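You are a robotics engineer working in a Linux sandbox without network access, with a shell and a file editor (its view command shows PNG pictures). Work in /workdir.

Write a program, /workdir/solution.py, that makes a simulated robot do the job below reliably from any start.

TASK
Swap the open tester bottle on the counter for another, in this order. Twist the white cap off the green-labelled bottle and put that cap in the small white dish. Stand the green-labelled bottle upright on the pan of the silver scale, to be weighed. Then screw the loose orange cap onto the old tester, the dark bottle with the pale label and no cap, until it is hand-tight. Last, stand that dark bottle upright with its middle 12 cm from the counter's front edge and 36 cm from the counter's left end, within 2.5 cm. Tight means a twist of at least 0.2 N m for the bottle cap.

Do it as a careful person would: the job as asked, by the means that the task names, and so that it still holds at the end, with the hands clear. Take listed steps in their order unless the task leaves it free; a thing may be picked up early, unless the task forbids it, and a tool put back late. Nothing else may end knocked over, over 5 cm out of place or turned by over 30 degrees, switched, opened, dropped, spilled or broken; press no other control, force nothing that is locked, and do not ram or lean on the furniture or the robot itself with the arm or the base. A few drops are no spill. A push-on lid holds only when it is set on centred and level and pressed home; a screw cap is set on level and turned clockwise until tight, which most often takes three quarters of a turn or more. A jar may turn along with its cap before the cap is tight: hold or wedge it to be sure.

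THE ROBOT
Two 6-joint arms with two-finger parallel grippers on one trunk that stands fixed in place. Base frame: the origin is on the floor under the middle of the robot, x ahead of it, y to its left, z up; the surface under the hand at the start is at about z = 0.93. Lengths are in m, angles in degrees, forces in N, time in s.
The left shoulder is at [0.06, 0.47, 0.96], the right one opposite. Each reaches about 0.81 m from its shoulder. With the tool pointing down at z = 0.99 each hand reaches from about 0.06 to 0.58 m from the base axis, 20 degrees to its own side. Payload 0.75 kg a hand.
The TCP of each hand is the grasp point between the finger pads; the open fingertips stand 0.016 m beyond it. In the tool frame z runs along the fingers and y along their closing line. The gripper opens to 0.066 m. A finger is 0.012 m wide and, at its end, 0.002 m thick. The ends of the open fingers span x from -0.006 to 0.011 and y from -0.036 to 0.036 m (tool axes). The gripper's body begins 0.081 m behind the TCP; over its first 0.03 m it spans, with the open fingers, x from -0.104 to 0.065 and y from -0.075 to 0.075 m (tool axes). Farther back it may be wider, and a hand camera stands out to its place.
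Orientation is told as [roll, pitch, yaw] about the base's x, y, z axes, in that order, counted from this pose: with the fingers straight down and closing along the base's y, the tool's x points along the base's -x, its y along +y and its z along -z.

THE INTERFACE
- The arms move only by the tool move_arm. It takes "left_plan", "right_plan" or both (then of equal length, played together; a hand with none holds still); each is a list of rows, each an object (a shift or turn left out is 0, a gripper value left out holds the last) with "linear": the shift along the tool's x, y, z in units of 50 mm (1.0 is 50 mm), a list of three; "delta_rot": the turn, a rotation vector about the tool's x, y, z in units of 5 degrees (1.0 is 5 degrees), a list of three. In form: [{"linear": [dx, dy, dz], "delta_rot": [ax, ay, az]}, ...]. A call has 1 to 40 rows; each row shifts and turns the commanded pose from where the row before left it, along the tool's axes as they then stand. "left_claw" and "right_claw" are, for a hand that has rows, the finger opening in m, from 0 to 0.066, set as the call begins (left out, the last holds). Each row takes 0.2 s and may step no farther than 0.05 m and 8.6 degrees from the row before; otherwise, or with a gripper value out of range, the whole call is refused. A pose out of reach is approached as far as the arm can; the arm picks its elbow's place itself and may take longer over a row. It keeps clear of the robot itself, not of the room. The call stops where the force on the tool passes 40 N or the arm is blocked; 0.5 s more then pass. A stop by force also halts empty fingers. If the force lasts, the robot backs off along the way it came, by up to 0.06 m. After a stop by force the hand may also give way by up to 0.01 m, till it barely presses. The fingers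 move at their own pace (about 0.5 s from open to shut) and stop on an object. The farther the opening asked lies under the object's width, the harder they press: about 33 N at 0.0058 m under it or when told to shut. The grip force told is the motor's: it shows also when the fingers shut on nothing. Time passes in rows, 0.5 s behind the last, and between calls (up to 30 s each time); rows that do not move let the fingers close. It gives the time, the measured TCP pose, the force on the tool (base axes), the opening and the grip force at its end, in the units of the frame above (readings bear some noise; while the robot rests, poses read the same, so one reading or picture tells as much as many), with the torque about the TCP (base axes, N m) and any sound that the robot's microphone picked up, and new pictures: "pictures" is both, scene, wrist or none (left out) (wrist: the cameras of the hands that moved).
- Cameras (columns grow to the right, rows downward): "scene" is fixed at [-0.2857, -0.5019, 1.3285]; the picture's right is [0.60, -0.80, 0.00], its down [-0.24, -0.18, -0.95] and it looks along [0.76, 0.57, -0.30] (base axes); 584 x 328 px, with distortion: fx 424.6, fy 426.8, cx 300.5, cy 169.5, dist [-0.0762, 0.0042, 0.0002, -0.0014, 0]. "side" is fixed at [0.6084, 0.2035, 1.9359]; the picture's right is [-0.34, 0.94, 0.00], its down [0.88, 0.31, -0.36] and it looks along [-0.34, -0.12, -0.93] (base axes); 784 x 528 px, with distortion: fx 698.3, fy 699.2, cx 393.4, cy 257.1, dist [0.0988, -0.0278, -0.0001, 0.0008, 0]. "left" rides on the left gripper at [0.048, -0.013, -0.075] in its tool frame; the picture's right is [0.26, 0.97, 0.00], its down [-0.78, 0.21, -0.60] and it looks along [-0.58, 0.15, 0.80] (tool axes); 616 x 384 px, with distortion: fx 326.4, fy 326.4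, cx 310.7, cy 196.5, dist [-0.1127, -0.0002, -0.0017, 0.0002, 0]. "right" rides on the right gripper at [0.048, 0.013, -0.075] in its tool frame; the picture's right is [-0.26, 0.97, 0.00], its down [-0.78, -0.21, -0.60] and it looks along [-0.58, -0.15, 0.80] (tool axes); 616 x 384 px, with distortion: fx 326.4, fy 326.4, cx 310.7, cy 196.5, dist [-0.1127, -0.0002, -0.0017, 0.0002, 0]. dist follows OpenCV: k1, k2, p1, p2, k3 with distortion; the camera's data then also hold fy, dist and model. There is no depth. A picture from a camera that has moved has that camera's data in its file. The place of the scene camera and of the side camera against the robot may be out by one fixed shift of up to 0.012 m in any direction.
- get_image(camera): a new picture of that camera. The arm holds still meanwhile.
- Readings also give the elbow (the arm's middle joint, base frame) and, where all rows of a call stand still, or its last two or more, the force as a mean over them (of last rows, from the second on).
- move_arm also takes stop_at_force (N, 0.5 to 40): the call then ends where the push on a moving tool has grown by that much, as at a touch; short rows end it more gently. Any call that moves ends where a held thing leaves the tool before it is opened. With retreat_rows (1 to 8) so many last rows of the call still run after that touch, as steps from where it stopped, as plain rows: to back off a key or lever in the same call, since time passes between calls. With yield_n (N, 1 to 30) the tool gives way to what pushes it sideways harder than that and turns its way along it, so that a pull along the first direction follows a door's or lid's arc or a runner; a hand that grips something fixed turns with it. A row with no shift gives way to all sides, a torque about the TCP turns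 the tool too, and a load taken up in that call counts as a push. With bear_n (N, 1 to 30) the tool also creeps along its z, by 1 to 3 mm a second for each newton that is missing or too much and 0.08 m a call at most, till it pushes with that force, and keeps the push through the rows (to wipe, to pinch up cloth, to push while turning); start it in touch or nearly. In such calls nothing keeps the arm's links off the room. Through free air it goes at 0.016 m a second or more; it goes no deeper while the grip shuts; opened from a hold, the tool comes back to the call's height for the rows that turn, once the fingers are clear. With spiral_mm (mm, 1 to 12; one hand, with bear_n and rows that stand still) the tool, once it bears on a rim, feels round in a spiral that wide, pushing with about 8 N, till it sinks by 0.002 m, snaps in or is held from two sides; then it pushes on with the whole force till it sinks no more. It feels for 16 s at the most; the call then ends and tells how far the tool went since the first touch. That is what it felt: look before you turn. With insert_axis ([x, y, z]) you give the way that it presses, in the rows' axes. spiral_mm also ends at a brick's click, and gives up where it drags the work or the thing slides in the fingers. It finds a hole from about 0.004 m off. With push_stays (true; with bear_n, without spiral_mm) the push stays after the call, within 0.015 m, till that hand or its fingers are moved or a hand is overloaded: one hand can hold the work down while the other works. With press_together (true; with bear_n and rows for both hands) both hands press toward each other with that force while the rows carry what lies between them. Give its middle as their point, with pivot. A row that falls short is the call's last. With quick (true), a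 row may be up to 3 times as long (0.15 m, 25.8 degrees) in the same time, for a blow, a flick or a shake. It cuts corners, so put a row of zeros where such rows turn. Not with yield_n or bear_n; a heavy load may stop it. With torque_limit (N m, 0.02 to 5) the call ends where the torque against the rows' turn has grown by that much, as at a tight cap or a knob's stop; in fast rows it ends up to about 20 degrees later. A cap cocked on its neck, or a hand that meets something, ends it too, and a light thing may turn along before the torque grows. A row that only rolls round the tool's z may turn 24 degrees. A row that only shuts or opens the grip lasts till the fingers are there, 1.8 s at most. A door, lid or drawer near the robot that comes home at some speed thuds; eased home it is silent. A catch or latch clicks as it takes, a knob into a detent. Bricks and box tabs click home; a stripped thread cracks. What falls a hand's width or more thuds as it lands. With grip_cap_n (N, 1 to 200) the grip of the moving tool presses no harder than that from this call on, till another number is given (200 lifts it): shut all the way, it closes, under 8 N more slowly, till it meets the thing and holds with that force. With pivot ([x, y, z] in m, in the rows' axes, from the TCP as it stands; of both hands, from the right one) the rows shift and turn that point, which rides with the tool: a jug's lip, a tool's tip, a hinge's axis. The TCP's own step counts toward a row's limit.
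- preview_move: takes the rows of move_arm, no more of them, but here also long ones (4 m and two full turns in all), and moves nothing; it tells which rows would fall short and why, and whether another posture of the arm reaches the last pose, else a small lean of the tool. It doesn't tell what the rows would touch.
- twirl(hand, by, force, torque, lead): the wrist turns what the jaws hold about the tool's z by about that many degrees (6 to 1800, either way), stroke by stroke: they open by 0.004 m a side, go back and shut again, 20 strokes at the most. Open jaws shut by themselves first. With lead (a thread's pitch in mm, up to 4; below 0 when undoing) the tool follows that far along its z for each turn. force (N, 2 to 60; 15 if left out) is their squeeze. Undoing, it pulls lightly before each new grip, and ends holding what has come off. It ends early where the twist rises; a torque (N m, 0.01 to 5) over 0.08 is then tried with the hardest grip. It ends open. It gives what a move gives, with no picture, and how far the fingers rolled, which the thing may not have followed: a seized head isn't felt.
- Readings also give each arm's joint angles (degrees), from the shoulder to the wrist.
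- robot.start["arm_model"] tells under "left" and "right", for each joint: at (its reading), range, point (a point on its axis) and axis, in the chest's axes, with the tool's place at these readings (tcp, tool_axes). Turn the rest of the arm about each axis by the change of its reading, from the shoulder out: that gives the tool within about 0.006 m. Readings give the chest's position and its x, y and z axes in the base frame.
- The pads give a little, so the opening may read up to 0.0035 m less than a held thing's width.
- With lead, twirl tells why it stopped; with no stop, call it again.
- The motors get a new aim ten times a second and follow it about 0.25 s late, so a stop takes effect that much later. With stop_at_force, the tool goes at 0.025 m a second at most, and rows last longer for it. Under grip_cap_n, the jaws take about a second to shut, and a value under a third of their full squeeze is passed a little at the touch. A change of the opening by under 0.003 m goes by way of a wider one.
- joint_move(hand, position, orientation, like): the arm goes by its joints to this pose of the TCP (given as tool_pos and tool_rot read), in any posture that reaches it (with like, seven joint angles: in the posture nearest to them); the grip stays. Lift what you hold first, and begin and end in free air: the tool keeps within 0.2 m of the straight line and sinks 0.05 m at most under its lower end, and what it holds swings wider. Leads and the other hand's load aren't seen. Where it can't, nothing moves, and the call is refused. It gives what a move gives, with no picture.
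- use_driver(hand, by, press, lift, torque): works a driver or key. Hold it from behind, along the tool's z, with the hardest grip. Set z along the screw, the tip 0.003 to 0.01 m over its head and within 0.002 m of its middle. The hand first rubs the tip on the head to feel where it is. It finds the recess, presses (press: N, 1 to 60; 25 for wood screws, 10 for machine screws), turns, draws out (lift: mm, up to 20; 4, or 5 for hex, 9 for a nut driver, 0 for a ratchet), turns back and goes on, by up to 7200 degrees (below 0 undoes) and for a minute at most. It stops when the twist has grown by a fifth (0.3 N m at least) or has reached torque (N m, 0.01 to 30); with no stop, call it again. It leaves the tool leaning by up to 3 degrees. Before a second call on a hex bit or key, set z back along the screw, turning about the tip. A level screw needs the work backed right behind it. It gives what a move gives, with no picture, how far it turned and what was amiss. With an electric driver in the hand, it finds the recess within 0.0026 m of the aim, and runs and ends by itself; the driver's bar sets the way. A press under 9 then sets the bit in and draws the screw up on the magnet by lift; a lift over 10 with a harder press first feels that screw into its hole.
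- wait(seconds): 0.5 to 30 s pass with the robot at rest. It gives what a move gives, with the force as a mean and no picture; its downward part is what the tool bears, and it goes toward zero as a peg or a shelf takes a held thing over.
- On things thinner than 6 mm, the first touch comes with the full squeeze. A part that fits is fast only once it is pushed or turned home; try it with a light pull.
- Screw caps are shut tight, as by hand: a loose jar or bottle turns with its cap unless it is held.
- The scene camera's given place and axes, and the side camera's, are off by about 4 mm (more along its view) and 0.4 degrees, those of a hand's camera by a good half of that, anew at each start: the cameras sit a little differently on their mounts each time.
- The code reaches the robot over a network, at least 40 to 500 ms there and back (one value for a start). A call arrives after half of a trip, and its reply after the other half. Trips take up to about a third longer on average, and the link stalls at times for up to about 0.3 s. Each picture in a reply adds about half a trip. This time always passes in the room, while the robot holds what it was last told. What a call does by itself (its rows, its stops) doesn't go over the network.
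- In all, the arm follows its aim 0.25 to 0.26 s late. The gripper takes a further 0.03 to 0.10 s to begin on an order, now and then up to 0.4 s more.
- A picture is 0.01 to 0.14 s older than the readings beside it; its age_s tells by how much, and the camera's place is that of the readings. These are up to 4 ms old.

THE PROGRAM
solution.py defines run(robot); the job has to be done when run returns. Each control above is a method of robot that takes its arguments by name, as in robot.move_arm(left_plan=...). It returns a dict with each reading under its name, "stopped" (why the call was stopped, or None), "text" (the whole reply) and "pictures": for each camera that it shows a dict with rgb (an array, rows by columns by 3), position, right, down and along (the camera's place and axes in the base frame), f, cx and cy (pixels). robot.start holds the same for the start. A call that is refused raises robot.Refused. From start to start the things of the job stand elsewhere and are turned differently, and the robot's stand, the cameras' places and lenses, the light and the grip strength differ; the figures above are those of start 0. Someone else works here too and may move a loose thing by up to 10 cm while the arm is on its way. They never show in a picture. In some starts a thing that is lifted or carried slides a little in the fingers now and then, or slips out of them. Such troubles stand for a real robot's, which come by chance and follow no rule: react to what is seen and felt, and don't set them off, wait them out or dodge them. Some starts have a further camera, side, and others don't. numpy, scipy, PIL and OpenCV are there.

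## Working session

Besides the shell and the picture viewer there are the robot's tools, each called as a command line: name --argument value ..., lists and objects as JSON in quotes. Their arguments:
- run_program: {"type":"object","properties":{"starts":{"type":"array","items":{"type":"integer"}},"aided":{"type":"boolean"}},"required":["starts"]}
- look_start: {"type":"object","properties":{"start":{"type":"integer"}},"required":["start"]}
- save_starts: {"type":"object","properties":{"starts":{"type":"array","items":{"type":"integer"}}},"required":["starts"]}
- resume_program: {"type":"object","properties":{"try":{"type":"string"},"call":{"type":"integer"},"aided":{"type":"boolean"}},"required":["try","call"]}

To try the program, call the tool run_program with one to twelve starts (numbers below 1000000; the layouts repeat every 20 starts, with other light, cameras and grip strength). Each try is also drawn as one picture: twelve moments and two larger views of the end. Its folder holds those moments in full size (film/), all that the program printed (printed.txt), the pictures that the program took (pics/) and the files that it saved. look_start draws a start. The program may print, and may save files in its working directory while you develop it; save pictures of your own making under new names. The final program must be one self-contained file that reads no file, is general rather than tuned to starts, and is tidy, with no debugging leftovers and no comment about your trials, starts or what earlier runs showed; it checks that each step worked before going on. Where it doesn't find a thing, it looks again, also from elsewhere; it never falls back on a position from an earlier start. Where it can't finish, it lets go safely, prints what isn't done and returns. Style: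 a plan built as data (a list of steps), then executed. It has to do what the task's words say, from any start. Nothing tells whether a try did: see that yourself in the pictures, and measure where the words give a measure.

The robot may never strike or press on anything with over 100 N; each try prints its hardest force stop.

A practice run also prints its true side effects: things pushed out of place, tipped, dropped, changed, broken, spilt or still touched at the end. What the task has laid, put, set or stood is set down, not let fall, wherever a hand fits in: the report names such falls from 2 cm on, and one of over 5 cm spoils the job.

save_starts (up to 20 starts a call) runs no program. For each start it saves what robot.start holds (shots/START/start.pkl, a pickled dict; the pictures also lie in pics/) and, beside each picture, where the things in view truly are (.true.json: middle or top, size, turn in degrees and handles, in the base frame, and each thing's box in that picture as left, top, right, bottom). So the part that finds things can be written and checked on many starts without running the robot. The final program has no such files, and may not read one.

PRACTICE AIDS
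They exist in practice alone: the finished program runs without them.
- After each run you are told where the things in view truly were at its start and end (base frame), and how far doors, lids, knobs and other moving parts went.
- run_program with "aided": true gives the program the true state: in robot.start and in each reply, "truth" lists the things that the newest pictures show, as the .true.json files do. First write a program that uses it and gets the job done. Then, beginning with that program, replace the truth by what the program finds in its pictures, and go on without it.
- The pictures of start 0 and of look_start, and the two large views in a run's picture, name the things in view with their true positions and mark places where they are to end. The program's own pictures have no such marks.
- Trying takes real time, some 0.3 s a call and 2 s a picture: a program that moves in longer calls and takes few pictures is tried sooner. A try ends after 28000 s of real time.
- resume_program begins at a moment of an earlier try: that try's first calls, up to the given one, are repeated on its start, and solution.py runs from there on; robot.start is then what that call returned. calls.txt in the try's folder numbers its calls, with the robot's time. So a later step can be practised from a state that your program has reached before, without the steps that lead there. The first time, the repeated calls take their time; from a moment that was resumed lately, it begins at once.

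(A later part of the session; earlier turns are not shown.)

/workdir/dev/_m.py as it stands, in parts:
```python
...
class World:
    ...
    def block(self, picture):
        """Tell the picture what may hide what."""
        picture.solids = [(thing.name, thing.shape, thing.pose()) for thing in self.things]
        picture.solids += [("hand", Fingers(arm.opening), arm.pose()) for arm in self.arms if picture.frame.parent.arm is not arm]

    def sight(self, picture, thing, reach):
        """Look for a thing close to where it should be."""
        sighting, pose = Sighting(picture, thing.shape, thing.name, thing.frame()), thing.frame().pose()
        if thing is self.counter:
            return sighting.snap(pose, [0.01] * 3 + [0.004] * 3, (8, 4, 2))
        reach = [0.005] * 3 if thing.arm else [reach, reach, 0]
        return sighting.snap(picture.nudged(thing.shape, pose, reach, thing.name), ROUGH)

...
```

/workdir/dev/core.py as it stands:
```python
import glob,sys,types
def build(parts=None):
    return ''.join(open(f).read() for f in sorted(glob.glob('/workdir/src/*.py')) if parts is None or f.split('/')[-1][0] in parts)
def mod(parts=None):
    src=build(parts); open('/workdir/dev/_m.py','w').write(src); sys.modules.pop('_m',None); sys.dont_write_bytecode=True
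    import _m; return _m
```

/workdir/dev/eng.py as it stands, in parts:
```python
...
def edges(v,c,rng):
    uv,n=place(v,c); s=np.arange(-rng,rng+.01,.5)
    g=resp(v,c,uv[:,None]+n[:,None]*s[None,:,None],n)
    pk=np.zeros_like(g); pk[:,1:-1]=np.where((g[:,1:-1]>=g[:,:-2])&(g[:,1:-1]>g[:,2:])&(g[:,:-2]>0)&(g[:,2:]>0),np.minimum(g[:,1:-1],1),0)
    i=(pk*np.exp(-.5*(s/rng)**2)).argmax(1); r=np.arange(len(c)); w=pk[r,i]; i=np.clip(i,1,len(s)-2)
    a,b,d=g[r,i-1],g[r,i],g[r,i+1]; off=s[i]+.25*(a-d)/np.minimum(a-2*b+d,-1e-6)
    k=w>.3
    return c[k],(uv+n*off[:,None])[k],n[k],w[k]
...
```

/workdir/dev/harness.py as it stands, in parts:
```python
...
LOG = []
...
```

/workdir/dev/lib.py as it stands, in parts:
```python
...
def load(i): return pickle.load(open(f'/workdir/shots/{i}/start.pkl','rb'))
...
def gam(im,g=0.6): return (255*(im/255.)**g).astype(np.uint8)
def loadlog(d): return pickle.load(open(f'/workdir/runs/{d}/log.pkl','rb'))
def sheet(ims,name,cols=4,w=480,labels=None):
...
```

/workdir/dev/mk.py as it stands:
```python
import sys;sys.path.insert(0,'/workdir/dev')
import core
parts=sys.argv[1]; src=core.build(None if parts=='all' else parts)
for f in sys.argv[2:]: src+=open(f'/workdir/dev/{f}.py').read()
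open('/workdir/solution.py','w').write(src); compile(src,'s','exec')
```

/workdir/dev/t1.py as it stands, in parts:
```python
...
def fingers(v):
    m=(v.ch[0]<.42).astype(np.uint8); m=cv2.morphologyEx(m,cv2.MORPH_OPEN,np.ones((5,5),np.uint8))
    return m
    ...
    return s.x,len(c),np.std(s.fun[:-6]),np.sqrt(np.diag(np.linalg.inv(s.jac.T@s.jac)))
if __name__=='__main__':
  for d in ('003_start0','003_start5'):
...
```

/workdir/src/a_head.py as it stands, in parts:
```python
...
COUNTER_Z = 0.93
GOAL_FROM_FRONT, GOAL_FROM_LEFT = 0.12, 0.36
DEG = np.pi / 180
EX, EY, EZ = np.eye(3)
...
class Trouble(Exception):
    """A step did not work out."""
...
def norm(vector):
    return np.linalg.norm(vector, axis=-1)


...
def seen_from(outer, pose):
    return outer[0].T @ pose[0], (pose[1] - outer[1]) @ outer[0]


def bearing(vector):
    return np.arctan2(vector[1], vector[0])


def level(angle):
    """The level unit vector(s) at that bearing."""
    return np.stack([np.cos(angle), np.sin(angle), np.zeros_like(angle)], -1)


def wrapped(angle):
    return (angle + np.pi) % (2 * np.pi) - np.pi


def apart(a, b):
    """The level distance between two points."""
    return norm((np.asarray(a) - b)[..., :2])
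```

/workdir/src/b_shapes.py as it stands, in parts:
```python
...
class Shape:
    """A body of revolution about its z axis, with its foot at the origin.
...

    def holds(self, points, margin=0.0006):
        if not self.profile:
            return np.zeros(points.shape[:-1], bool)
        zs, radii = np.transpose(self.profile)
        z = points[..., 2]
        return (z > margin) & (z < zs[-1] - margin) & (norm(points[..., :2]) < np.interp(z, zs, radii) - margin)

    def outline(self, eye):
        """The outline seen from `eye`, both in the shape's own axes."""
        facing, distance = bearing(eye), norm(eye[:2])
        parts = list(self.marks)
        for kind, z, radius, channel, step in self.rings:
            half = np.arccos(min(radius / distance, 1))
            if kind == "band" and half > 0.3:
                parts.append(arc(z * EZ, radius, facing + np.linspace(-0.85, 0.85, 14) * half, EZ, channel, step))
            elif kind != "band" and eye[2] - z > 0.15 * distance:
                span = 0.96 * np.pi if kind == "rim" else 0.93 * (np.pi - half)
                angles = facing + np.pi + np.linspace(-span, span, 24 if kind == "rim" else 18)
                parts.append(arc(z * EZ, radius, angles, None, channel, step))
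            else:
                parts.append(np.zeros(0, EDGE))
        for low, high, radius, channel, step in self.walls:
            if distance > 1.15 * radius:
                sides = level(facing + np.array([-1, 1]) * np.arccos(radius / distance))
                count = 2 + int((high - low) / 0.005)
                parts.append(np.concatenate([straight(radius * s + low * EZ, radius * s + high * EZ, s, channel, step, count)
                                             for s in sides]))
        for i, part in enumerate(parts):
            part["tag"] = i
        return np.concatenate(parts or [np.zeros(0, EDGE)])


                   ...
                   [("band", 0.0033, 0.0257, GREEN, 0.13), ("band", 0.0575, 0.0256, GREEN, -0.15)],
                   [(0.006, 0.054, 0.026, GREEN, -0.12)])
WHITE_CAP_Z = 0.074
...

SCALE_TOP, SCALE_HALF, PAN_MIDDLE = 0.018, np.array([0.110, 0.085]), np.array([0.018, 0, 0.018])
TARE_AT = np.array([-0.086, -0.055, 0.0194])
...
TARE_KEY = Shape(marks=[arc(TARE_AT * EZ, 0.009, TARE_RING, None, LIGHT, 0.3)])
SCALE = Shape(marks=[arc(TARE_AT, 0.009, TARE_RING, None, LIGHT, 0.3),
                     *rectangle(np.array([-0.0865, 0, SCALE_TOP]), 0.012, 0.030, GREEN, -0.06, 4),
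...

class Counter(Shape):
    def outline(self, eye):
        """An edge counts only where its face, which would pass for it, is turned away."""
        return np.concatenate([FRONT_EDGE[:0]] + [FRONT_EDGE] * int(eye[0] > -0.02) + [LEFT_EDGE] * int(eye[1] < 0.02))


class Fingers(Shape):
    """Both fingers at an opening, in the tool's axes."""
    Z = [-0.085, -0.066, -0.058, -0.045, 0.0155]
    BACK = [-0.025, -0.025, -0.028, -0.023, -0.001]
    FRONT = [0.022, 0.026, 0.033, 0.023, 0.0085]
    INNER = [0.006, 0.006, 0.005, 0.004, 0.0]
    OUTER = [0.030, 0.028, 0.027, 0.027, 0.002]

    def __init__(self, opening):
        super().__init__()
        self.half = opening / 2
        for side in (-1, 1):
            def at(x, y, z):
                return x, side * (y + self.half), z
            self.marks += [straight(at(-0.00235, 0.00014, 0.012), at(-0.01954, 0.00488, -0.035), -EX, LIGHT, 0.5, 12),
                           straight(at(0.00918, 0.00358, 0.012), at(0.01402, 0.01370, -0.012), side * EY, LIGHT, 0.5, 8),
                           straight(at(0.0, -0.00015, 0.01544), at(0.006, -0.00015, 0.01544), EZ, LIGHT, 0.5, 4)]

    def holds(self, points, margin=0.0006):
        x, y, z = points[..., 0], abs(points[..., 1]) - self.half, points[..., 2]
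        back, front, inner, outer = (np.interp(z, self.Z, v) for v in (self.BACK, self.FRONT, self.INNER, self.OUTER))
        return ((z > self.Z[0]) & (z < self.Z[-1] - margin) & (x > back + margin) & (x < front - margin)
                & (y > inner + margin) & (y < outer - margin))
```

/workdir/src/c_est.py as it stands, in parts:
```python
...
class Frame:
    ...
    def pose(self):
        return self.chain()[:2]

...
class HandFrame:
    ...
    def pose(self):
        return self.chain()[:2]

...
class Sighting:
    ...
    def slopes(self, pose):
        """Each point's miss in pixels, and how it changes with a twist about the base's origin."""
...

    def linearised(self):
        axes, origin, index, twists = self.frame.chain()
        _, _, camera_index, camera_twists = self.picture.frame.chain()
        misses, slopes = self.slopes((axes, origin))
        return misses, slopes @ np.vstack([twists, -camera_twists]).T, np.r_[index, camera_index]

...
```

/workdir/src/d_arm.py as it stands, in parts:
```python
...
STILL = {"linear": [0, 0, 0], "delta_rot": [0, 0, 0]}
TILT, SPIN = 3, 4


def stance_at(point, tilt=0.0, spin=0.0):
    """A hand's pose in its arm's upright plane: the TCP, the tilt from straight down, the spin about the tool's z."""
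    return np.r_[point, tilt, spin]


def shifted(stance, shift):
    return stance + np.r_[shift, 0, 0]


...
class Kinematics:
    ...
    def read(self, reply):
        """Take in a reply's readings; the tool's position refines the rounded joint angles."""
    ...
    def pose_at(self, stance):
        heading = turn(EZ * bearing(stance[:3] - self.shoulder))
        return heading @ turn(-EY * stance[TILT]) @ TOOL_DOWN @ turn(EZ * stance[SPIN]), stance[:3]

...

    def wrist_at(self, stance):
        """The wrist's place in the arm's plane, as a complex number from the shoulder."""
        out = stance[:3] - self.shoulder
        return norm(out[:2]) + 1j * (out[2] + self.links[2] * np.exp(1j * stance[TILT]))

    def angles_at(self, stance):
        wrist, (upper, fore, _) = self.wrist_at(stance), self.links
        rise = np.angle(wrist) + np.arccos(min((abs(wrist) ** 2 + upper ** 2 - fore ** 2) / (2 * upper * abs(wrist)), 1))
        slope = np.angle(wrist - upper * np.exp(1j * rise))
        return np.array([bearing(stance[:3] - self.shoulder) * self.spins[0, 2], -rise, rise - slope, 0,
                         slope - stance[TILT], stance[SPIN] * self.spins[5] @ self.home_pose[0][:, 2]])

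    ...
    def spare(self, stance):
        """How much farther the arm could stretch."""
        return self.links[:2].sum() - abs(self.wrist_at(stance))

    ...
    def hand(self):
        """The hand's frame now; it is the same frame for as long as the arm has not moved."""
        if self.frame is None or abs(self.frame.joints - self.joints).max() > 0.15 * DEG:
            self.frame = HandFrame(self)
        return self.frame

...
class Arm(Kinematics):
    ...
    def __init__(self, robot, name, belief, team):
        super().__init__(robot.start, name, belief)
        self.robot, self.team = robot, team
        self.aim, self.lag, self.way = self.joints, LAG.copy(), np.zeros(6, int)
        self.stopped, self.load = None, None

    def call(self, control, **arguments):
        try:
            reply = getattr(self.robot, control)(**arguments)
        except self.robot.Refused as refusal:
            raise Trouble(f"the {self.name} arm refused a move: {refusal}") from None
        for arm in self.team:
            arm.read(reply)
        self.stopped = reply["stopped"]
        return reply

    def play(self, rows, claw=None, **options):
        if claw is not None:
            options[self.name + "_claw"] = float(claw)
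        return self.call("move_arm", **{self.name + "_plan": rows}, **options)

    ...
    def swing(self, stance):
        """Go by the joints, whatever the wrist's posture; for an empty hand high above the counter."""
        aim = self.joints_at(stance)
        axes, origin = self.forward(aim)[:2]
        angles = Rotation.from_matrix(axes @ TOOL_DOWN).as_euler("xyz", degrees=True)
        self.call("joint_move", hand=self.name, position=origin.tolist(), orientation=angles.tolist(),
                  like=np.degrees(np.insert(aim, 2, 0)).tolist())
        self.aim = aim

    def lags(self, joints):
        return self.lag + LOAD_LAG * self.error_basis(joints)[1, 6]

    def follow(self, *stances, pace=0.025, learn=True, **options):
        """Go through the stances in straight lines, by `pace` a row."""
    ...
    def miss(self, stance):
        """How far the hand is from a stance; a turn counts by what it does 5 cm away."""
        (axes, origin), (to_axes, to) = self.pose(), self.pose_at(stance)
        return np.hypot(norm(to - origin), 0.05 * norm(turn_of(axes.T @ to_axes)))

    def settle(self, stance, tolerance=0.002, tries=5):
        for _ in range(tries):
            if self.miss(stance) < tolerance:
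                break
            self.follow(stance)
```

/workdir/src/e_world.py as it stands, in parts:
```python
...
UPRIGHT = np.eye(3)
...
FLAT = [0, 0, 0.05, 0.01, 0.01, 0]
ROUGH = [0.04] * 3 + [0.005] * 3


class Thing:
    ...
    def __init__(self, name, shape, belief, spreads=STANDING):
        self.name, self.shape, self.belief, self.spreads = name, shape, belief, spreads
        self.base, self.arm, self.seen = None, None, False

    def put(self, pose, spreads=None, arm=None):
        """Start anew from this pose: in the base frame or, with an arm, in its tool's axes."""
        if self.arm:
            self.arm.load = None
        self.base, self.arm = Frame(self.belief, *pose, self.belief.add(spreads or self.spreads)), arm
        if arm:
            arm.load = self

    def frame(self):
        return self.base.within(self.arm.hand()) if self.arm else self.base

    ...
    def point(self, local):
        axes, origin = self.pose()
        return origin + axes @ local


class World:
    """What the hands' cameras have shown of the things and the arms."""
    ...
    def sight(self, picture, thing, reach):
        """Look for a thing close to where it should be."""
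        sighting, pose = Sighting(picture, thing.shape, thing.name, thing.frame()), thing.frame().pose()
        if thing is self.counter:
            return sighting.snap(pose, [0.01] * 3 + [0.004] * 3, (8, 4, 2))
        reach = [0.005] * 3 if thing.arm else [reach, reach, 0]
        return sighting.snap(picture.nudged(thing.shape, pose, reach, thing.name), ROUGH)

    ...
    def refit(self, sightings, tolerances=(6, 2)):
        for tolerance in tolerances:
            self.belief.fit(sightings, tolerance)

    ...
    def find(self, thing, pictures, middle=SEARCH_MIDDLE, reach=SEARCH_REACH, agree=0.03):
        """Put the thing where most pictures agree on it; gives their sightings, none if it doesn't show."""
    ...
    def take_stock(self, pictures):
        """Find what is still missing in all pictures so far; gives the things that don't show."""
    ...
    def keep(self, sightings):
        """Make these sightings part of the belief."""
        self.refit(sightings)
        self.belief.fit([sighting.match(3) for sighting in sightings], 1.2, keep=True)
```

```bash
cd /workdir; python3 - <<'E'
s=open('src/b_shapes.py').read()
s=s.replace('''    def outline(self, eye):
        """The outline seen''','''    def skin(self):
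        """Points on the body, for telling how near it comes to others."""
        return np.vstack([z * EZ + r * level(np.linspace(0, 2 * np.pi, 12, endpoint=False)) for z, r in self.profile])

    def gap(self, points):
        """How far the nearest of these points is from the body."""
        zs = np.linspace(0, self.height, 12)
        beside = np.maximum(norm(points[:, None, :2]) - np.interp(zs, *np.transpose(self.profile)), 0)
        return np.hypot(beside, points[:, 2:] - zs).min()

    def outline(self, eye):
        """The outline seen''')
s=s.replace('''SCALE_TOP, SCALE_HALF''','''
class Scale(Shape):
    def gap(self, points):
        return norm(np.maximum(np.c_[abs(points[:, :2]) - SCALE_HALF, points[:, 2] - SCALE_TOP], 0)).min()


SCALE_TOP, SCALE_HALF''').replace('SCALE = Shape(marks','SCALE = Scale(marks')
s=s.replace('''class Counter(Shape):
''','''class Counter(Shape):
    def gap(self, points):
        """The counter is no obstacle: every grasp is made to clear it."""
        return 1.0

''')
s=s.replace('''class Fingers(Shape):''','''def block_points(*spans):
    return np.stack(np.meshgrid(*(np.linspace(a, b, 2 + int((b - a) / 0.025)) for a, b in spans)), -1).reshape(-1, 3)


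# The gripper's body in the tool's axes: the rail, the hand camera, the block opposite to it and the wrist.
HAND_BODY = np.vstack([block_points((-0.025, 0.025), (-0.075, 0.075), (-0.105, -0.081)),
                       block_points((0.04, 0.065), (-0.02, 0.02), (-0.095, -0.072)),
                       block_points((-0.11, -0.062), (-0.022, 0.022), (-0.124, -0.1)),
                       block_points((-0.036, 0.036), (-0.036, 0.036), (-0.2, -0.126))])


class Fingers(Shape):''')
s=s.replace('''    def holds(self, points, margin=0.0006):
        x, y, z''','''    def skin(self):
        """Points on the fingers' backs and on the gripper's body."""
        zs = np.linspace(-0.066, self.Z[-1], 7)
        back, front, outer = (np.interp(zs, self.Z, v) for v in (self.BACK, self.FRONT, self.OUTER))
        return np.vstack([HAND_BODY] + [np.c_[x, side * (outer + self.half), zs] for x in (back, front) for side in (-1, 1)])

    def holds(self, points, margin=0.0006):
        x, y, z''')
open('src/b_shapes.py','w').write(s)

s=open('src/d_arm.py').read()
s=s.replace('''    def wrist_at(self''','''    def bringing(self, inside, point, tilt, spin=0.0):
        """The stance that brings a point given in the tool's axes to a point in the room."""
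        stance = stance_at(point, tilt, spin)
        for _ in range(4):
            stance[:3] = point - self.pose_at(stance)[0] @ inside
        return stance

    def backed(self, stance, distance):
        return shifted(stance, -distance * self.pose_at(stance)[0][:, 2])

    def drawn_in(self, stance):
        """The stance, brought toward the shoulder if it is out of reach."""
        while self.spare(stance) < SPARE:
            stance = shifted(stance, -0.003 * level(bearing(stance[:3] - self.shoulder)))
        return stance

    def wrist_bend(self, stance):
        return self.zero[4] + self.angles_at(stance)[4]

    def wrist_at(self''')
s=s.replace('''TILT, SPIN = 3, 4
''','''TILT, SPIN = 3, 4
SPARE = 0.018  # the arm is never stretched closer than this to its full length
OPEN = 0.066
''')
s=s.replace("self.stopped, self.load = None, None\n","self.stopped, self.load, self.adrift = None, None, True\n")
s=s.replace('''        self.stopped = reply["stopped"]
''','''        self.stopped = reply["stopped"]
        if self.stopped:
            self.aim, self.adrift = self.joints + self.lags(self.joints).mean(0), True
''')
s=s.replace('''        self.call("joint_move", hand=self.name, position=origin.tolist(), orientation=angles.tolist(),
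                  like=np.degrees(np.insert(aim, 2, 0)).tolist())
        self.aim = aim
''','''        self.aim, self.adrift = aim, False
        self.call("joint_move", hand=self.name, position=origin.tolist(), orientation=angles.tolist(),
                  like=np.degrees(np.insert(aim, 2, 0)).tolist())
''')
s+='''
    def set_claw(self, opening):
        self.play([STILL] * 3, claw=opening)

    def skin(self, stance=None, opening=OPEN):
        """Points on the hand, now or at a stance."""
        axes, origin = self.pose() if stance is None else self.pose_at(stance)
        return Fingers(opening).skin() @ axes.T + origin
'''
open('src/d_arm.py','w').write(s)

s=open('src/e_world.py').read()
s=s.replace('''ROUGH = [0.04] * 3 + [0.005] * 3
''','''ROUGH = [0.04] * 3 + [0.005] * 3
SLIDING = [0.02, 0.05, 0, 0.003, 0.0005, 0.003]  # of a thing between the fingers, in the tool's axes
''')
s+='''
    def look(self, *arms):
        """Bring the belief up to date with new pictures. A thing that no longer fits its place gets a new one."""
        pictures = self.pictures(*arms)
        for arm in self.arms:
            if arm.load:
                arm.load.put(arm.load.base.local(), SLIDING, arm)
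        sightings = self.sightings(pictures, 0.012)
        self.refit(sightings)
        for thing in self.things:
            own = [sighting for sighting in sightings if sighting.name == thing.name]
            thing.seen = bool(own)
            if own and not thing.arm and thing is not self.counter and min(s.misfit() for s in own) > 2.5:
                thing.put(thing.pose())
                for sighting in own:
                    sighting.frame = thing.frame()
        self.keep(sightings)
        return pictures

    def locate(self, thing, *arms):
        """Look for a thing where it was and, failing that, all round that place; tells whether it shows."""
        pictures = self.look(*arms)
        if not thing.seen:
            sightings = self.find(thing, pictures, thing.at, np.array([0.12, 0.12]))
            thing.seen = bool(sightings)
            self.keep(sightings)
        return thing.seen

    def gap(self, points, but=()):
        """How near these points come to the things at rest."""
        return min(thing.shape.gap((points - thing.at) @ thing.pose()[0])
                   for thing in self.things if not thing.arm and thing not in but)
'''
open('src/e_world.py','w').write(s)

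s=open('src/c_est.py').read()
s=s.replace('''    def linearised(self''','''    def misfit(self):
        """By how many pixels the outline, as the belief has it, mostly misses the edges."""
        return np.percentile(abs(self.slopes(self.frame.pose())[0][self.strength > 0]), 70)

    def linearised(self''')
open('src/c_est.py','w').write(s)
E
cat > src/f_hands.py <<'E'


# ---------------------------------------------------------------- taking, carrying and setting down

CRUISE_Z = COUNTER_Z + 0.18  # with the TCP this high, the fingers pass over everything
VIEW_Z, VIEW_TILT = COUNTER_Z + 0.22, 24 * DEG
SIDE_TILT = 78 * DEG


@dataclass
class Grasp:
    """The point at `height` on a thing's axis comes to lie at `inside` (tool axes); the hand comes from `hover` back."""
    arm: Arm
    height: float
    inside: np.ndarray
    width: float
    tilt: float
    spin: float = 0.0
    hover: float = 0.09

    def stance(self, foot, back=0.0):
        return self.arm.backed(self.arm.bringing(self.inside, foot + self.height * EZ, self.tilt, self.spin), back)

    def reaches(self, foot):
        return min(self.arm.spare(self.stance(foot + lift * EZ, back)) for lift, back in ((0, 0), (0, self.hover), (0.04, 0))) > SPARE

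    def skin(self, foot):
        """Points on the hand as it comes to a thing that stands there."""
        return np.vstack([self.arm.skin(self.stance(foot, back)) for back in np.linspace(0, self.hover, 3)])


def top_grasp(arm, shape, tilt, spin=0.0):
    """A bottle is taken by its body, above its middle; a loose cap with the fingertips."""
    if shape.height > 0.05:
        return Grasp(arm, 0.052, np.array([0.0025, 0, 0.007]), 2 * shape.radius, tilt, spin, 0.1)
    return Grasp(arm, 0.002 + 0.004 * np.sin(tilt), np.array([0.001, 0, 0.0155]), 2 * shape.radius, tilt, spin, 0.06)


def side_grasp(arm, shape):
    return Grasp(arm, 0.051, np.array([0, 0, 0.007]), 2 * shape.radius, SIDE_TILT, hover=0.07)


def raised(arm, stance):
    return arm.drawn_in(shifted(stance, max(CRUISE_Z - stance[2], 0) * EZ))


def travel(arm, stance, claw=OPEN):
    """Take an empty hand up, over everything and down to a stance."""
    up, over = raised(arm, arm.stance()), raised(arm, stance)
    bends = [arm.wrist_bend(between) for between in np.linspace(up, over, 9)]
    if arm.adrift or min(bends) < 10 * DEG and max(bends) > -5 * DEG:
        arm.follow(up)
        arm.swing(shifted(over, 0.03 * EZ) if arm.spare(shifted(over, 0.03 * EZ)) > SPARE else over)
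        arm.follow(over, stance, claw=claw)
    else:
        arm.follow(up, over, stance, claw=claw)
    if arm.stopped:
        raise Trouble(f"the {arm.name} hand met something on its way")


def view_stance(arm, point, aside=0.0):
    """From here the hand's camera sees that point clear of the fingers."""
    out = max(apart(point, arm.shoulder) - 0.16, 0.2)
    place = arm.shoulder + out * level(bearing(point - arm.shoulder) + aside)
    return arm.drawn_in(stance_at(np.r_[place[:2], VIEW_Z], VIEW_TILT))


def inward(arm, degrees, out):
    """The point on the counter that far from the arm's shoulder, turned from straight ahead toward the other arm."""
    return np.r_[arm.shoulder[:2], COUNTER_Z] + out * level(-np.sign(arm.shoulder[1]) * degrees * DEG)


def park(arm):
    stance = view_stance(arm, inward(arm, 25, 0.42))
    if arm.miss(stance) > 0.03:
        travel(arm, stance)


def free_arms(world, point):
    """The empty arms, the nearest to that point first."""
    return sorted((arm for arm in world.arms if not arm.load), key=lambda arm: apart(point, arm.shoulder))


def seek(world, thing):
    """See a thing anew with a free hand, from one place after another if need be."""
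    for arm in free_arms(world, thing.at):
        for aside in 0, 0.3, -0.3:
            travel(arm, view_stance(arm, thing.at, aside))
            if world.locate(thing, arm):
                return arm
        park(arm)
    raise Trouble(f"the {thing.name} is not to be seen")


def approach(world, thing, grasp):
    """Bring the open fingers round a thing, looking at it on the way."""
    arm, planned = grasp.arm, thing.at
    travel(arm, grasp.stance(thing.at, grasp.hover))
    for back in grasp.hover / 2, 0:
        if not world.locate(thing, arm) or apart(thing.at, planned) > 0.02:
            arm.follow(arm.backed(arm.stance(), grasp.hover - 2 * back))
            raise Trouble(f"the {thing.name} is not where it was")
        arm.settle(grasp.stance(thing.at, grasp.hover if back else grasp.hover / 2), 0.004, 2)
        arm.follow(grasp.stance(thing.at, back))
    arm.settle(grasp.stance(thing.at))


def close_on(arm, width):
    """Shut the fingers; tells whether they hold something that wide."""
    arm.set_claw(0)
    return -0.006 < arm.opening - width < 0.003


def take(world, thing, grasp):
    arm = grasp.arm
    approach(world, thing, grasp)
    if not close_on(arm, grasp.width):
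        let_go(arm, grasp.hover)
        raise Trouble(f"the fingers missed the {thing.name}")
    axes, origin = seen_from(arm.pose(), thing.pose())
    thing.put((axes, origin - EY * (origin + grasp.height * axes[:, 2])), SLIDING, arm)


def let_go(arm, back, claw=OPEN):
    """Open the fingers and draw them back. What they held stands where they had it."""
    thing = arm.load
    if thing:
        thing.put((UPRIGHT, np.r_[thing.at[:2], thing.ground]))
    arm.set_claw(claw)
    arm.follow(arm.drawn_in(arm.backed(arm.stance(), back)))


def still_holding(arm):
    thing = arm.load
    if arm.opening < 2 * thing.shape.radius - 0.012:
        thing.put((UPRIGHT, np.r_[thing.at[:2], COUNTER_Z]))
        thing.ground = COUNTER_Z
        raise Trouble(f"the {thing.name} slipped out of the fingers")


def carry(world, arm, foot, tilt, spin, above=0.02):
    """Bring the held thing over a place, no higher than it takes to clear what is in between."""
    thing, start = arm.load, arm.stance()
    local = arm.load.base.local()
    end = arm.bringing(local[1], foot, tilt, spin)
    points = np.vstack([Fingers(arm.opening).skin(), thing.shape.skin() @ local[0].T + local[1]])
    floor = max(thing.at[2] + 0.02, foot[2] + above)
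    for height in floor + np.arange(0, 0.13, 0.01):
        path = [arm.drawn_in(shifted(s, (height - z) * EZ)) for s, z in ((start, thing.at[2]), (end, foot[2]))]
        poses = map(arm.pose_at, np.linspace(*path, 12))
        if world.gap(np.vstack([points @ axes.T + origin for axes, origin in poses])) > 0.015:
            break
    arm.follow(*path, pace=0.015)
    still_holding(arm)


def set_down(arm, foot, tilt, spin):
    """Lower the held thing till it rests with its foot at that point."""
    thing = arm.load
    axes, origin = thing.base.local()
    stance = arm.bringing(origin, foot, tilt, spin)
    lowest = (thing.shape.skin() @ (arm.pose_at(stance)[0] @ axes).T)[:, 2].min()
    stance = shifted(stance, -lowest * EZ)
    arm.follow(shifted(stance, 0.008 * EZ), pace=0.01)
    arm.settle(shifted(stance, 0.008 * EZ), 0.003, 2)
    for depth in 0.005, 0.009, 0.013:
        arm.follow(shifted(stance, -depth * EZ), pace=0.005, learn=False)
        if arm.stance()[2] > stance[2] - depth + 0.003:
            break
    still_holding(arm)
    thing.ground = foot[2]


def best_top_grasp(world, thing, places, arms):
    """The steepest grasp from above with room for the hand at each of these places."""
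    tilts = np.arange(20 if thing.shape.height > 0.05 else 0, 51, 5) * DEG
    grasps = [top_grasp(arm, thing.shape, tilt) for arm in arms for tilt in tilts]
    grasps = [grasp for grasp in grasps if all(map(grasp.reaches, places))]

    def merit(grasp):
        room = min(world.gap(grasp.skin(place), but=[thing]) for place in places)
        return min(room, 0.015) - 0.01 * grasp.tilt

    return max(grasps, key=merit, default=None)


def move(world, thing, place):
    """Take a thing from above and stand it at the point that `place` gives."""
    grasp = best_top_grasp(world, thing, [thing.at, place()], free_arms(world, thing.at))
    if not grasp:
        raise Trouble(f"no hand reaches both the {thing.name} and its place")
    arm = grasp.arm
    for other in free_arms(world, thing.at):
        if other is not arm:
            park(other)
    take(world, thing, grasp)
    carry(world, arm, place(), grasp.tilt, grasp.spin)
    set_down(arm, place(), grasp.tilt, grasp.spin)
    let_go(arm, grasp.hover)
    if not world.locate(thing, arm):
        seek(world, thing)
    return arm
E
sed -i 's/self.base, self.arm, self.seen = None, None, False/self.base, self.arm, self.seen, self.ground = None, None, False, COUNTER_Z/' src/e_world.py
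cat > src/g_job.py <<'E'


# ---------------------------------------------------------------- the job

# Survey views: degrees inward of straight ahead, distance of the point looked at, spin of the hand in degrees.
FIRST_VIEWS = [(3, 0.42, 0), (35, 0.48, 0), (58, 0.62, 25), (55, 0.55, -30)]
MORE_VIEWS = [(-15, 0.45, 0), (20, 0.6, 20), (45, 0.7, 0), (70, 0.65, 0)]
STROKE = 90 * DEG


class Job:
    def __init__(self, robot):
        self.world = World(robot)
        self.twister = self.holder = None

    def survey(self):
        world, pictures = self.world, []
        for views in FIRST_VIEWS, MORE_VIEWS:
            for arm in world.arms:
                park(arm)
            for arm in world.arms:
                for degrees, out, spin in views:
                    stance = view_stance(arm, inward(arm, degrees, out))
                    stance[SPIN] = -np.sign(arm.shoulder[1]) * spin * DEG
                    travel(arm, stance)
                    pictures += world.pictures(arm)
                park(arm)
            missing = world.take_stock(pictures)
            if not missing:
                return world.keep(world.sightings(pictures, 0.012))
        raise Trouble("not found: " + ", ".join(thing.name for thing in missing))

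    def goal(self):
        return self.world.counter.point(np.array([GOAL_FROM_FRONT, -GOAL_FROM_LEFT, 0]))

    def work_spot(self, bottle, other):
        """A free spot where one hand reaches a cap from straight above and the other its bottle from the side."""
        world, options = self.world, []
        spots = [world.counter.point(np.array([x, -y, 0])) for x in np.arange(0.06, 0.21, 0.02) for y in np.arange(0.06, 0.9, 0.02)]
        for twister, holder in world.arms, world.arms[::-1]:
            for spot in spots:
                near, far = apart(spot, twister.shoulder), apart(spot, holder.shoulder)
                if 0.3 < near < 0.475 and 0.56 < far < 0.72 and (bottle is world.green or apart(spot, self.goal()) > 0.06):
                    room = min(world.gap(side_grasp(holder, bottle.shape).skin(spot), but=[bottle]),
                               world.gap(bottle.shape.skin() + spot, but=[bottle]) - 0.02)
                    merit = min(room, 0.04) - 0.1 * (abs(near - 0.44) + abs(far - 0.64)) - 0.05 * apart(other.at, twister.shoulder)
                    options.append((merit, spot, twister, holder))
        if not options:
            raise Trouble("there is no spot that both hands reach")
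        _, spot, self.twister, self.holder = max(options, key=lambda option: option[0])
        return spot

    def middle_spin(self, foot):
        """The twister's spin that has its small camera, not its rail or block, toward the holding hand."""
        spin = wrapped(bearing(foot - self.twister.shoulder) - bearing(foot - self.holder.shoulder))
        limit = self.twister.limits[5, 1] - STROKE / 2 - 12 * DEG
        return np.clip(spin, -limit, limit)
E
cat > dev/x_a.py <<'E'


def truth_report(W):
    r=LOG[-1][2]; out=[]
    for t in r.get('truth',[]):
        k={'spirulina bottle':W.green,'lutein bottle':W.dark,'sample dish':W.dish}.get(t['name'])
        if t['name']=='bottle cap':
            c=[x for x in(W.orange,W.white) if x.base and apart(x.at,t['centre'])<.03]; k=c[0] if c else None
        if k: out.append(f"{k.name[:3]}{'*'*k.seen} {np.round((k.point(EZ*t['size'][2]/2*(not t['tilt']))-t['centre'])*1e3,0)} t{t['tilt']}")
    return ' '.join(out)
_look=World.look
def look(W,*arms):
    p=_look(W,*arms); print('look',len(LOG)-1,[a.name[0] for a in arms],truth_report(W)); return p
World.look=look
def state(tag,a):
    r=LOG[-1][2]; s=a.stance(); print(tag,len(LOG)-1,a.name[0],s[:3],np.degrees(s[3:]).round(1),'open',a.opening,a.grip,'F',r[a.name+'_ft_force'],'M',r[a.name+'_moment'])
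def cap(W,a):
    a.play([STILL],pictures='both'); print('   caps',[(t['name'][:3],t['centre'],t['yaw'],t['tilt']) for t in LOG[-1][2]['truth'] if apart(t['centre'],a.stance()[:3])<.03 and t['name']!='stocking counter'])
def run(robot):
    J=Job(robot); W=J.world; J.survey()
    spot=J.work_spot(W.green,W.dish); print('spot',spot,J.twister.name)
    for _ in range(3):
        try: move(W,W.green,lambda:spot); break
        except Trouble as e: print(e); seek(W,W.green)
    T,H=J.twister,J.holder; state('moved',T); park(T)
    g=side_grasp(H,W.green.shape); take(W,W.green,g); state('held',H)
    s0=J.middle_spin(W.green.at); print('spin',s0/DEG)
    g=Grasp(T,0.096,np.zeros(3),.041,0,s0+STROKE/2,.06); approach(W,W.green,g); state('round',T); cap(W,T)
    for i in range(6):
        print(close_on(T,.041)); state('shut',T); s=T.stance(); s[SPIN]=s0
        T.follow(s,learn=False); state('half',T); s[SPIN]=s0-STROKE/2
        T.follow(s,learn=False); state('turned',T); 
        T.follow(shifted(s,.006*EZ),learn=False); state('pulled',T); state('   ',H); cap(W,T)
        if T.stance()[2]>s[2]+.004: break
        T.follow(s,learn=False); T.set_claw(.052); T.follow(g.stance(W.green.at)); T.settle(g.stance(W.green.at))
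    T.follow(shifted(s,.03*EZ),learn=False); state('up',T); cap(W,T); cap(W,H)
E
python3 dev/mk.py all x_a harness
```

```text
(no output)
```

run_program --starts '[0]' --aided true

```text
start 0: the program ran to its end; ended at 85 s after 42 calls; force stops 0; side effects: none; picture: runs/006_start0/film.png
truly, at the start (base frame, m): spirulina bottle middle [0.45, -0.06, 0.974], turned -90.0 degrees; bottle cap middle [0.45, -0.06, 1.013], turned -90.0 degrees; sample dish middle [0.396, -0.262, 0.947], turned 54.0 degrees; scale pan top [0.498, 0.12, 0.948], turned -90.0 degrees; lutein bottle middle [0.56, -0.1, 0.979], turned -90.0 degrees; stocking counter top [0.61, -0.501, 0.93], turned -90.0 degrees; scale tare button middle [0.394, 0.065, 0.949], slid to -0.0 (shut 0.0, open 0.002); bottle cap middle [0.57, -0.21, 0.936], turned -90.0 degrees; bottle cap middle [0.545, -0.45, 1.036], turned -30.0 degrees; collagen bottle middle [0.545, -0.45, 0.987], turned -30.0 degrees; bottle cap middle [0.675, -0.18, 1.008], turned 66.0 degrees; scale middle [0.48, 0.12, 0.939], turned -90.0 degrees; bottle cap middle [0.67, -0.33, 1.008], turned -80.0 degrees; sample bottle middle [0.675, -0.18, 0.971], turned 66.0 degrees; sample bottle middle [0.67, -0.33, 0.971], turned -80.0 degrees
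truly, at the end (base frame, m): spirulina bottle middle [0.327, -0.118, 0.974], turned -86.0 degrees; bottle cap middle [0.327, -0.118, 1.013], turned -86.0 degrees; sample dish middle [0.396, -0.262, 0.947], turned 54.0 degrees; scale pan top [0.498, 0.12, 0.948], turned -90.0 degrees; lutein bottle middle [0.56, -0.1, 0.979], turned -90.0 degrees; scale tare button middle [0.394, 0.065, 0.949], slid to -0.0 (shut 0.0, open 0.002); scale middle [0.48, 0.12, 0.939], turned -90.0 degrees; collagen bottle middle [0.545, -0.45, 0.987], turned -30.0 degrees; cards drawer middle [0.469, -0.04, 0.729], slid to 0.0 (shut 0.0, open 0.4); bottle cap middle [0.57, -0.21, 0.936], turned -90.0 degrees; bottle cap middle [0.56, -0.58, 1.016], turned -15.0 degrees; calcium bottle middle [0.56, -0.58, 0.976], turned -15.0 degrees; bottle cap middle [0.675, -0.18, 1.008], turned 66.0 degrees; sample bottle middle [0.675, -0.18, 0.971], turned 66.0 degrees; bottle cap middle [0.67, -0.33, 1.008], turned -80.0 degrees; printer power switch middle [0.712, -0.074, 0.992], turned to 12.0 degrees (shut -12.0, open 12.0)
truly, parts that move: scale tare button slides from 0 (shut) to 2 (open) mm: -0 at the start, -0 to -0 on the way, -0 at the end; printer power switch turns from -12 (shut) to 12 (open) degrees: 12 at the start, 12 to 12 on the way, 12 at the end; print button slides from 0 (shut) to 3 (open) mm: -0 at the start, -0 to -0 on the way, -0 at the end; cards drawer slides from 0 (shut) to 400 (open) mm: 0 at the start, 0 to 0 on the way, 0 at the end
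spot [ 0.329 -0.118  0.93 ] right
look 26 ['r'] gre* [3. 1. 0.] t0 dis [2. 0. 1.] t0 dar* [ 4.  1. -0.] t0 ora* [3. 0. 0.] t0
look 28 ['r'] gre* [3. 1. 0.] t0 dis [2. 1. 1.] t0 dar* [ 4.  1. -0.] t0 ora* [3. 1. 0.] t0
look 36 ['r'] gre* [3. 1. 0.] t0 dis [2. 0. 0.] t0 dar [ 4.  1. -0.] t0 ora* [3. 1. 0.] t0
moved 36 r [ 0.308 -0.145  1.077] [20.1 -0.2] open 0.0658 0.1 F [1.4, 3.0, -7.6] M [0.24, -0.33, -0.03]
look 41 ['l'] gre [3. 1. 0.] t0 dis [2. 0. 0.] t0 dar* [ 4.  1. -0.] t0 ora* [3. 1. 0.] t0
Traceback (most recent call last):
  File "solution.py", line 1317, in run
    try: _run(Proxy(robot))
         ~~~~^^^^^^^^^^^^^^
  File "solution.py", line 1286, in run
    g=side_grasp(H,W.green.shape); take(W,W.green,g); state('held',H)
                                   ~~~~^^^^^^^^^^^^^
  File "solution.py", line 1117, in take
    approach(world, thing, grasp)
    ~~~~~~~~^^^^^^^^^^^^^^^^^^^^^
  File "solution.py", line 1103, in approach
    raise Trouble(f"the {thing.name} is not where it was")
<run_path>.Trouble: the green-labelled bottle is not where it was

calls 43 pics 16 cpu 16
```

```bash
cd /workdir; cat > dev/replay.py <<'E'
"""replay.py RUN idx,idx,... [own]: feeds the logged replies to the run's (or the present) program and draws the looks"""
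import sys;sys.path.insert(0,'/workdir/dev')
import lib,core,os,types,pickle,numpy as np,cv2,io,contextlib
def replay(d,src=None,want=(),quiet=True,hook=None):
    L=lib.loadlog(d); src=src or open(f'/workdir/runs/{d}/solution.py').read()
    m=types.ModuleType('sol'); sys.modules['sol']=m; exec(compile(src,'sol','exec'),m.__dict__)
    class Done(BaseException): pass
    class R:
        start=L[0][2]; i=0
        class Refused(Exception): pass
        def __getattr__(s,n):
            def f(**k):
                R.i+=1
                if R.i>=len(L) or (want and R.i>max(want)): raise Done
                if L[R.i][0]!=n or bool(L[R.i][1].get('pictures'))!=bool(k.get('pictures')): sys.stderr.write(f'diverged at {R.i}\n'); raise Done
                return L[R.i][2]
            return f
    ims=[];labels=[]
    keep=m.World.keep
    def kept(W,S,*a,**k):
        keep(W,S,*a,**k)
        if R.i in want:
            for p in W._last:
                W.block(p); al=[W.sight(p,t,.012) for t in W.things]
                sys.stderr.write(f'{R.i} '+' '.join(f'{s.name[:3]} q{s.quality:.2f} n{s.count}/{s.shown}' for s in al if s.shown)+'\n')
                ims.append(draw(p,al)); labels.append(R.i)
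            if hook: hook(m,W,R.i)
    pics=m.World.pictures
    def pictures(W,*a,**k): W._last=pics(W,*a,**k); return W._last
    m.World.keep=kept; m.World.pictures=pictures
    os.chdir('/tmp'); m.pickle=types.SimpleNamespace(dump=lambda *a:0)
    try:
        with contextlib.redirect_stdout(io.StringIO() if quiet else sys.stdout): m.run(R())
    except Done: pass
    return ims,labels
def draw(p,S,z=2):
    im=cv2.resize(lib.gam(p.rgb,.7),None,fx=z,fy=z,interpolation=cv2.INTER_CUBIC)
    k=cv2.resize(p.clear,None,fx=z,fy=z)<.5; im[k,2]=np.minimum(im[k,2],215)+40
    for s in S:
        if not len(s.points): continue
        for u,w in zip(p.place(s.points,s.frame.pose())[1],s.strength):
            if abs(u).max()<2000: cv2.circle(im,tuple(int(round(a*16)) for a in (u+.5)*z-.5),36,(255,0,0) if w else (255,255,0),-1,cv2.LINE_AA,4)
    return im
if __name__=='__main__':
    src=core.build()+''.join(open(f'/workdir/dev/{f}.py').read() for f in sys.argv[3:]) if sys.argv[3:] else None
    ims,labels=replay(sys.argv[1],src,[int(a) for a in sys.argv[2].split(',')])
    lib.sheet(ims,'a',min(len(ims),2),760,labels)
E
python3 dev/replay.py 006_start0 26,28,36,41
```

```text
26 gre q0.65 n55/62 dar q0.70 n37/42 ora q0.74 n36/38 sca q0.85 n50/54 cou q0.75 n12/12
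28 gre q0.58 n52/64 dar q0.72 n22/23 ora q0.59 n16/17 sca q0.77 n38/45 cou q0.75 n12/12
36 gre q0.62 n58/64 dar q0.12 n2/6 ora q0.76 n38/38 dis q0.71 n10/10 sca q0.80 n51/54 cou q0.89 n33/33
41 gre q0.35 n17/33 dar q0.79 n86/98 ora q0.45 n19/20
41 gre q0.35 n17/33 dar q0.79 n86/98 ora q0.45 n19/20
```

View /workdir/v/a.png

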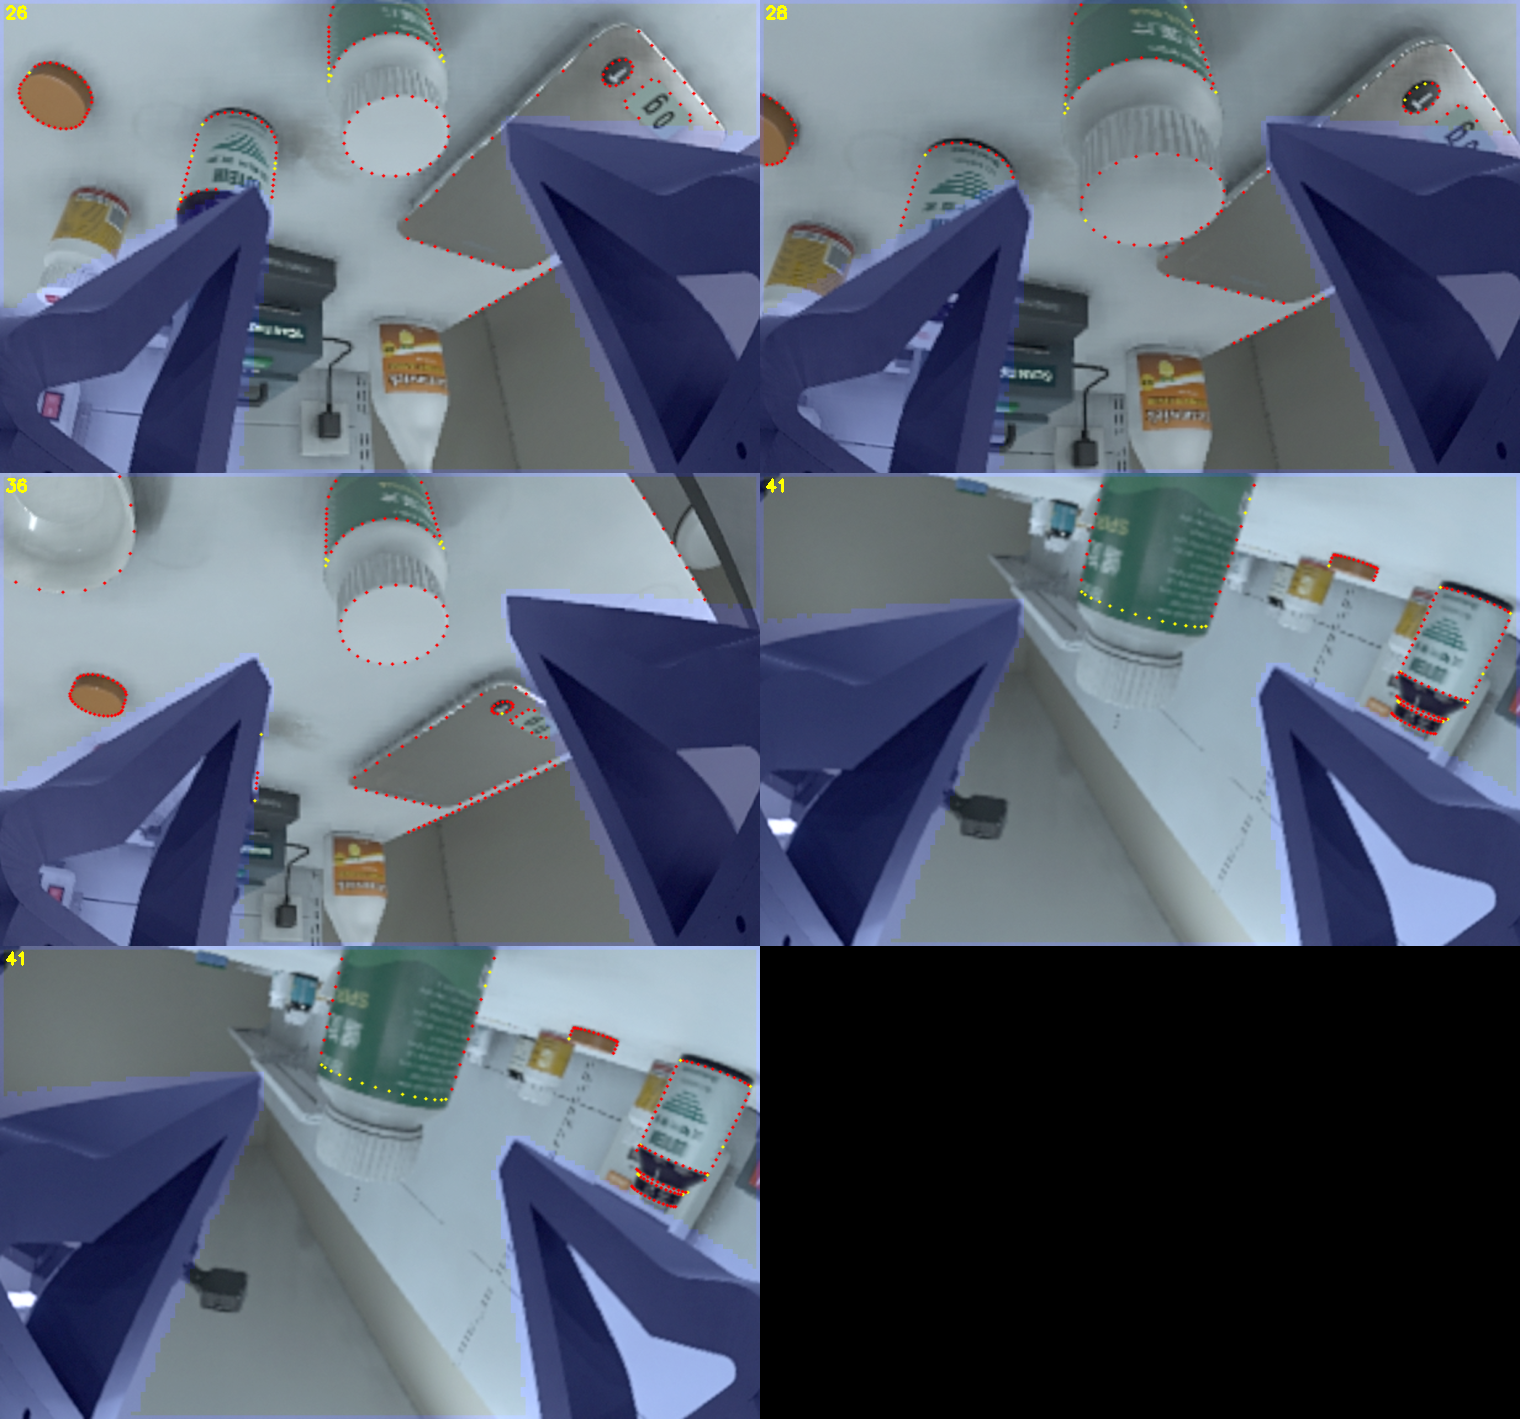

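```bash
cd /workdir; sed -i 's/else \[reach, reach, 0\]/else [reach, reach, 0.005]/' src/e_world.py; sed -i 's/\[(0.006, 0.054, 0.026, GREEN, -0.12)\]/[(0.006, 0.054, 0.026, GREEN, -0.09)]/' src/b_shapes.py; python3 dev/replay.py 006_start0 41 x_a harness;  python3 dev/mk.py all x_a harness
```

```text
41 gre q0.70 n32/36 dar q0.79 n86/98 ora q0.48 n20/20
```

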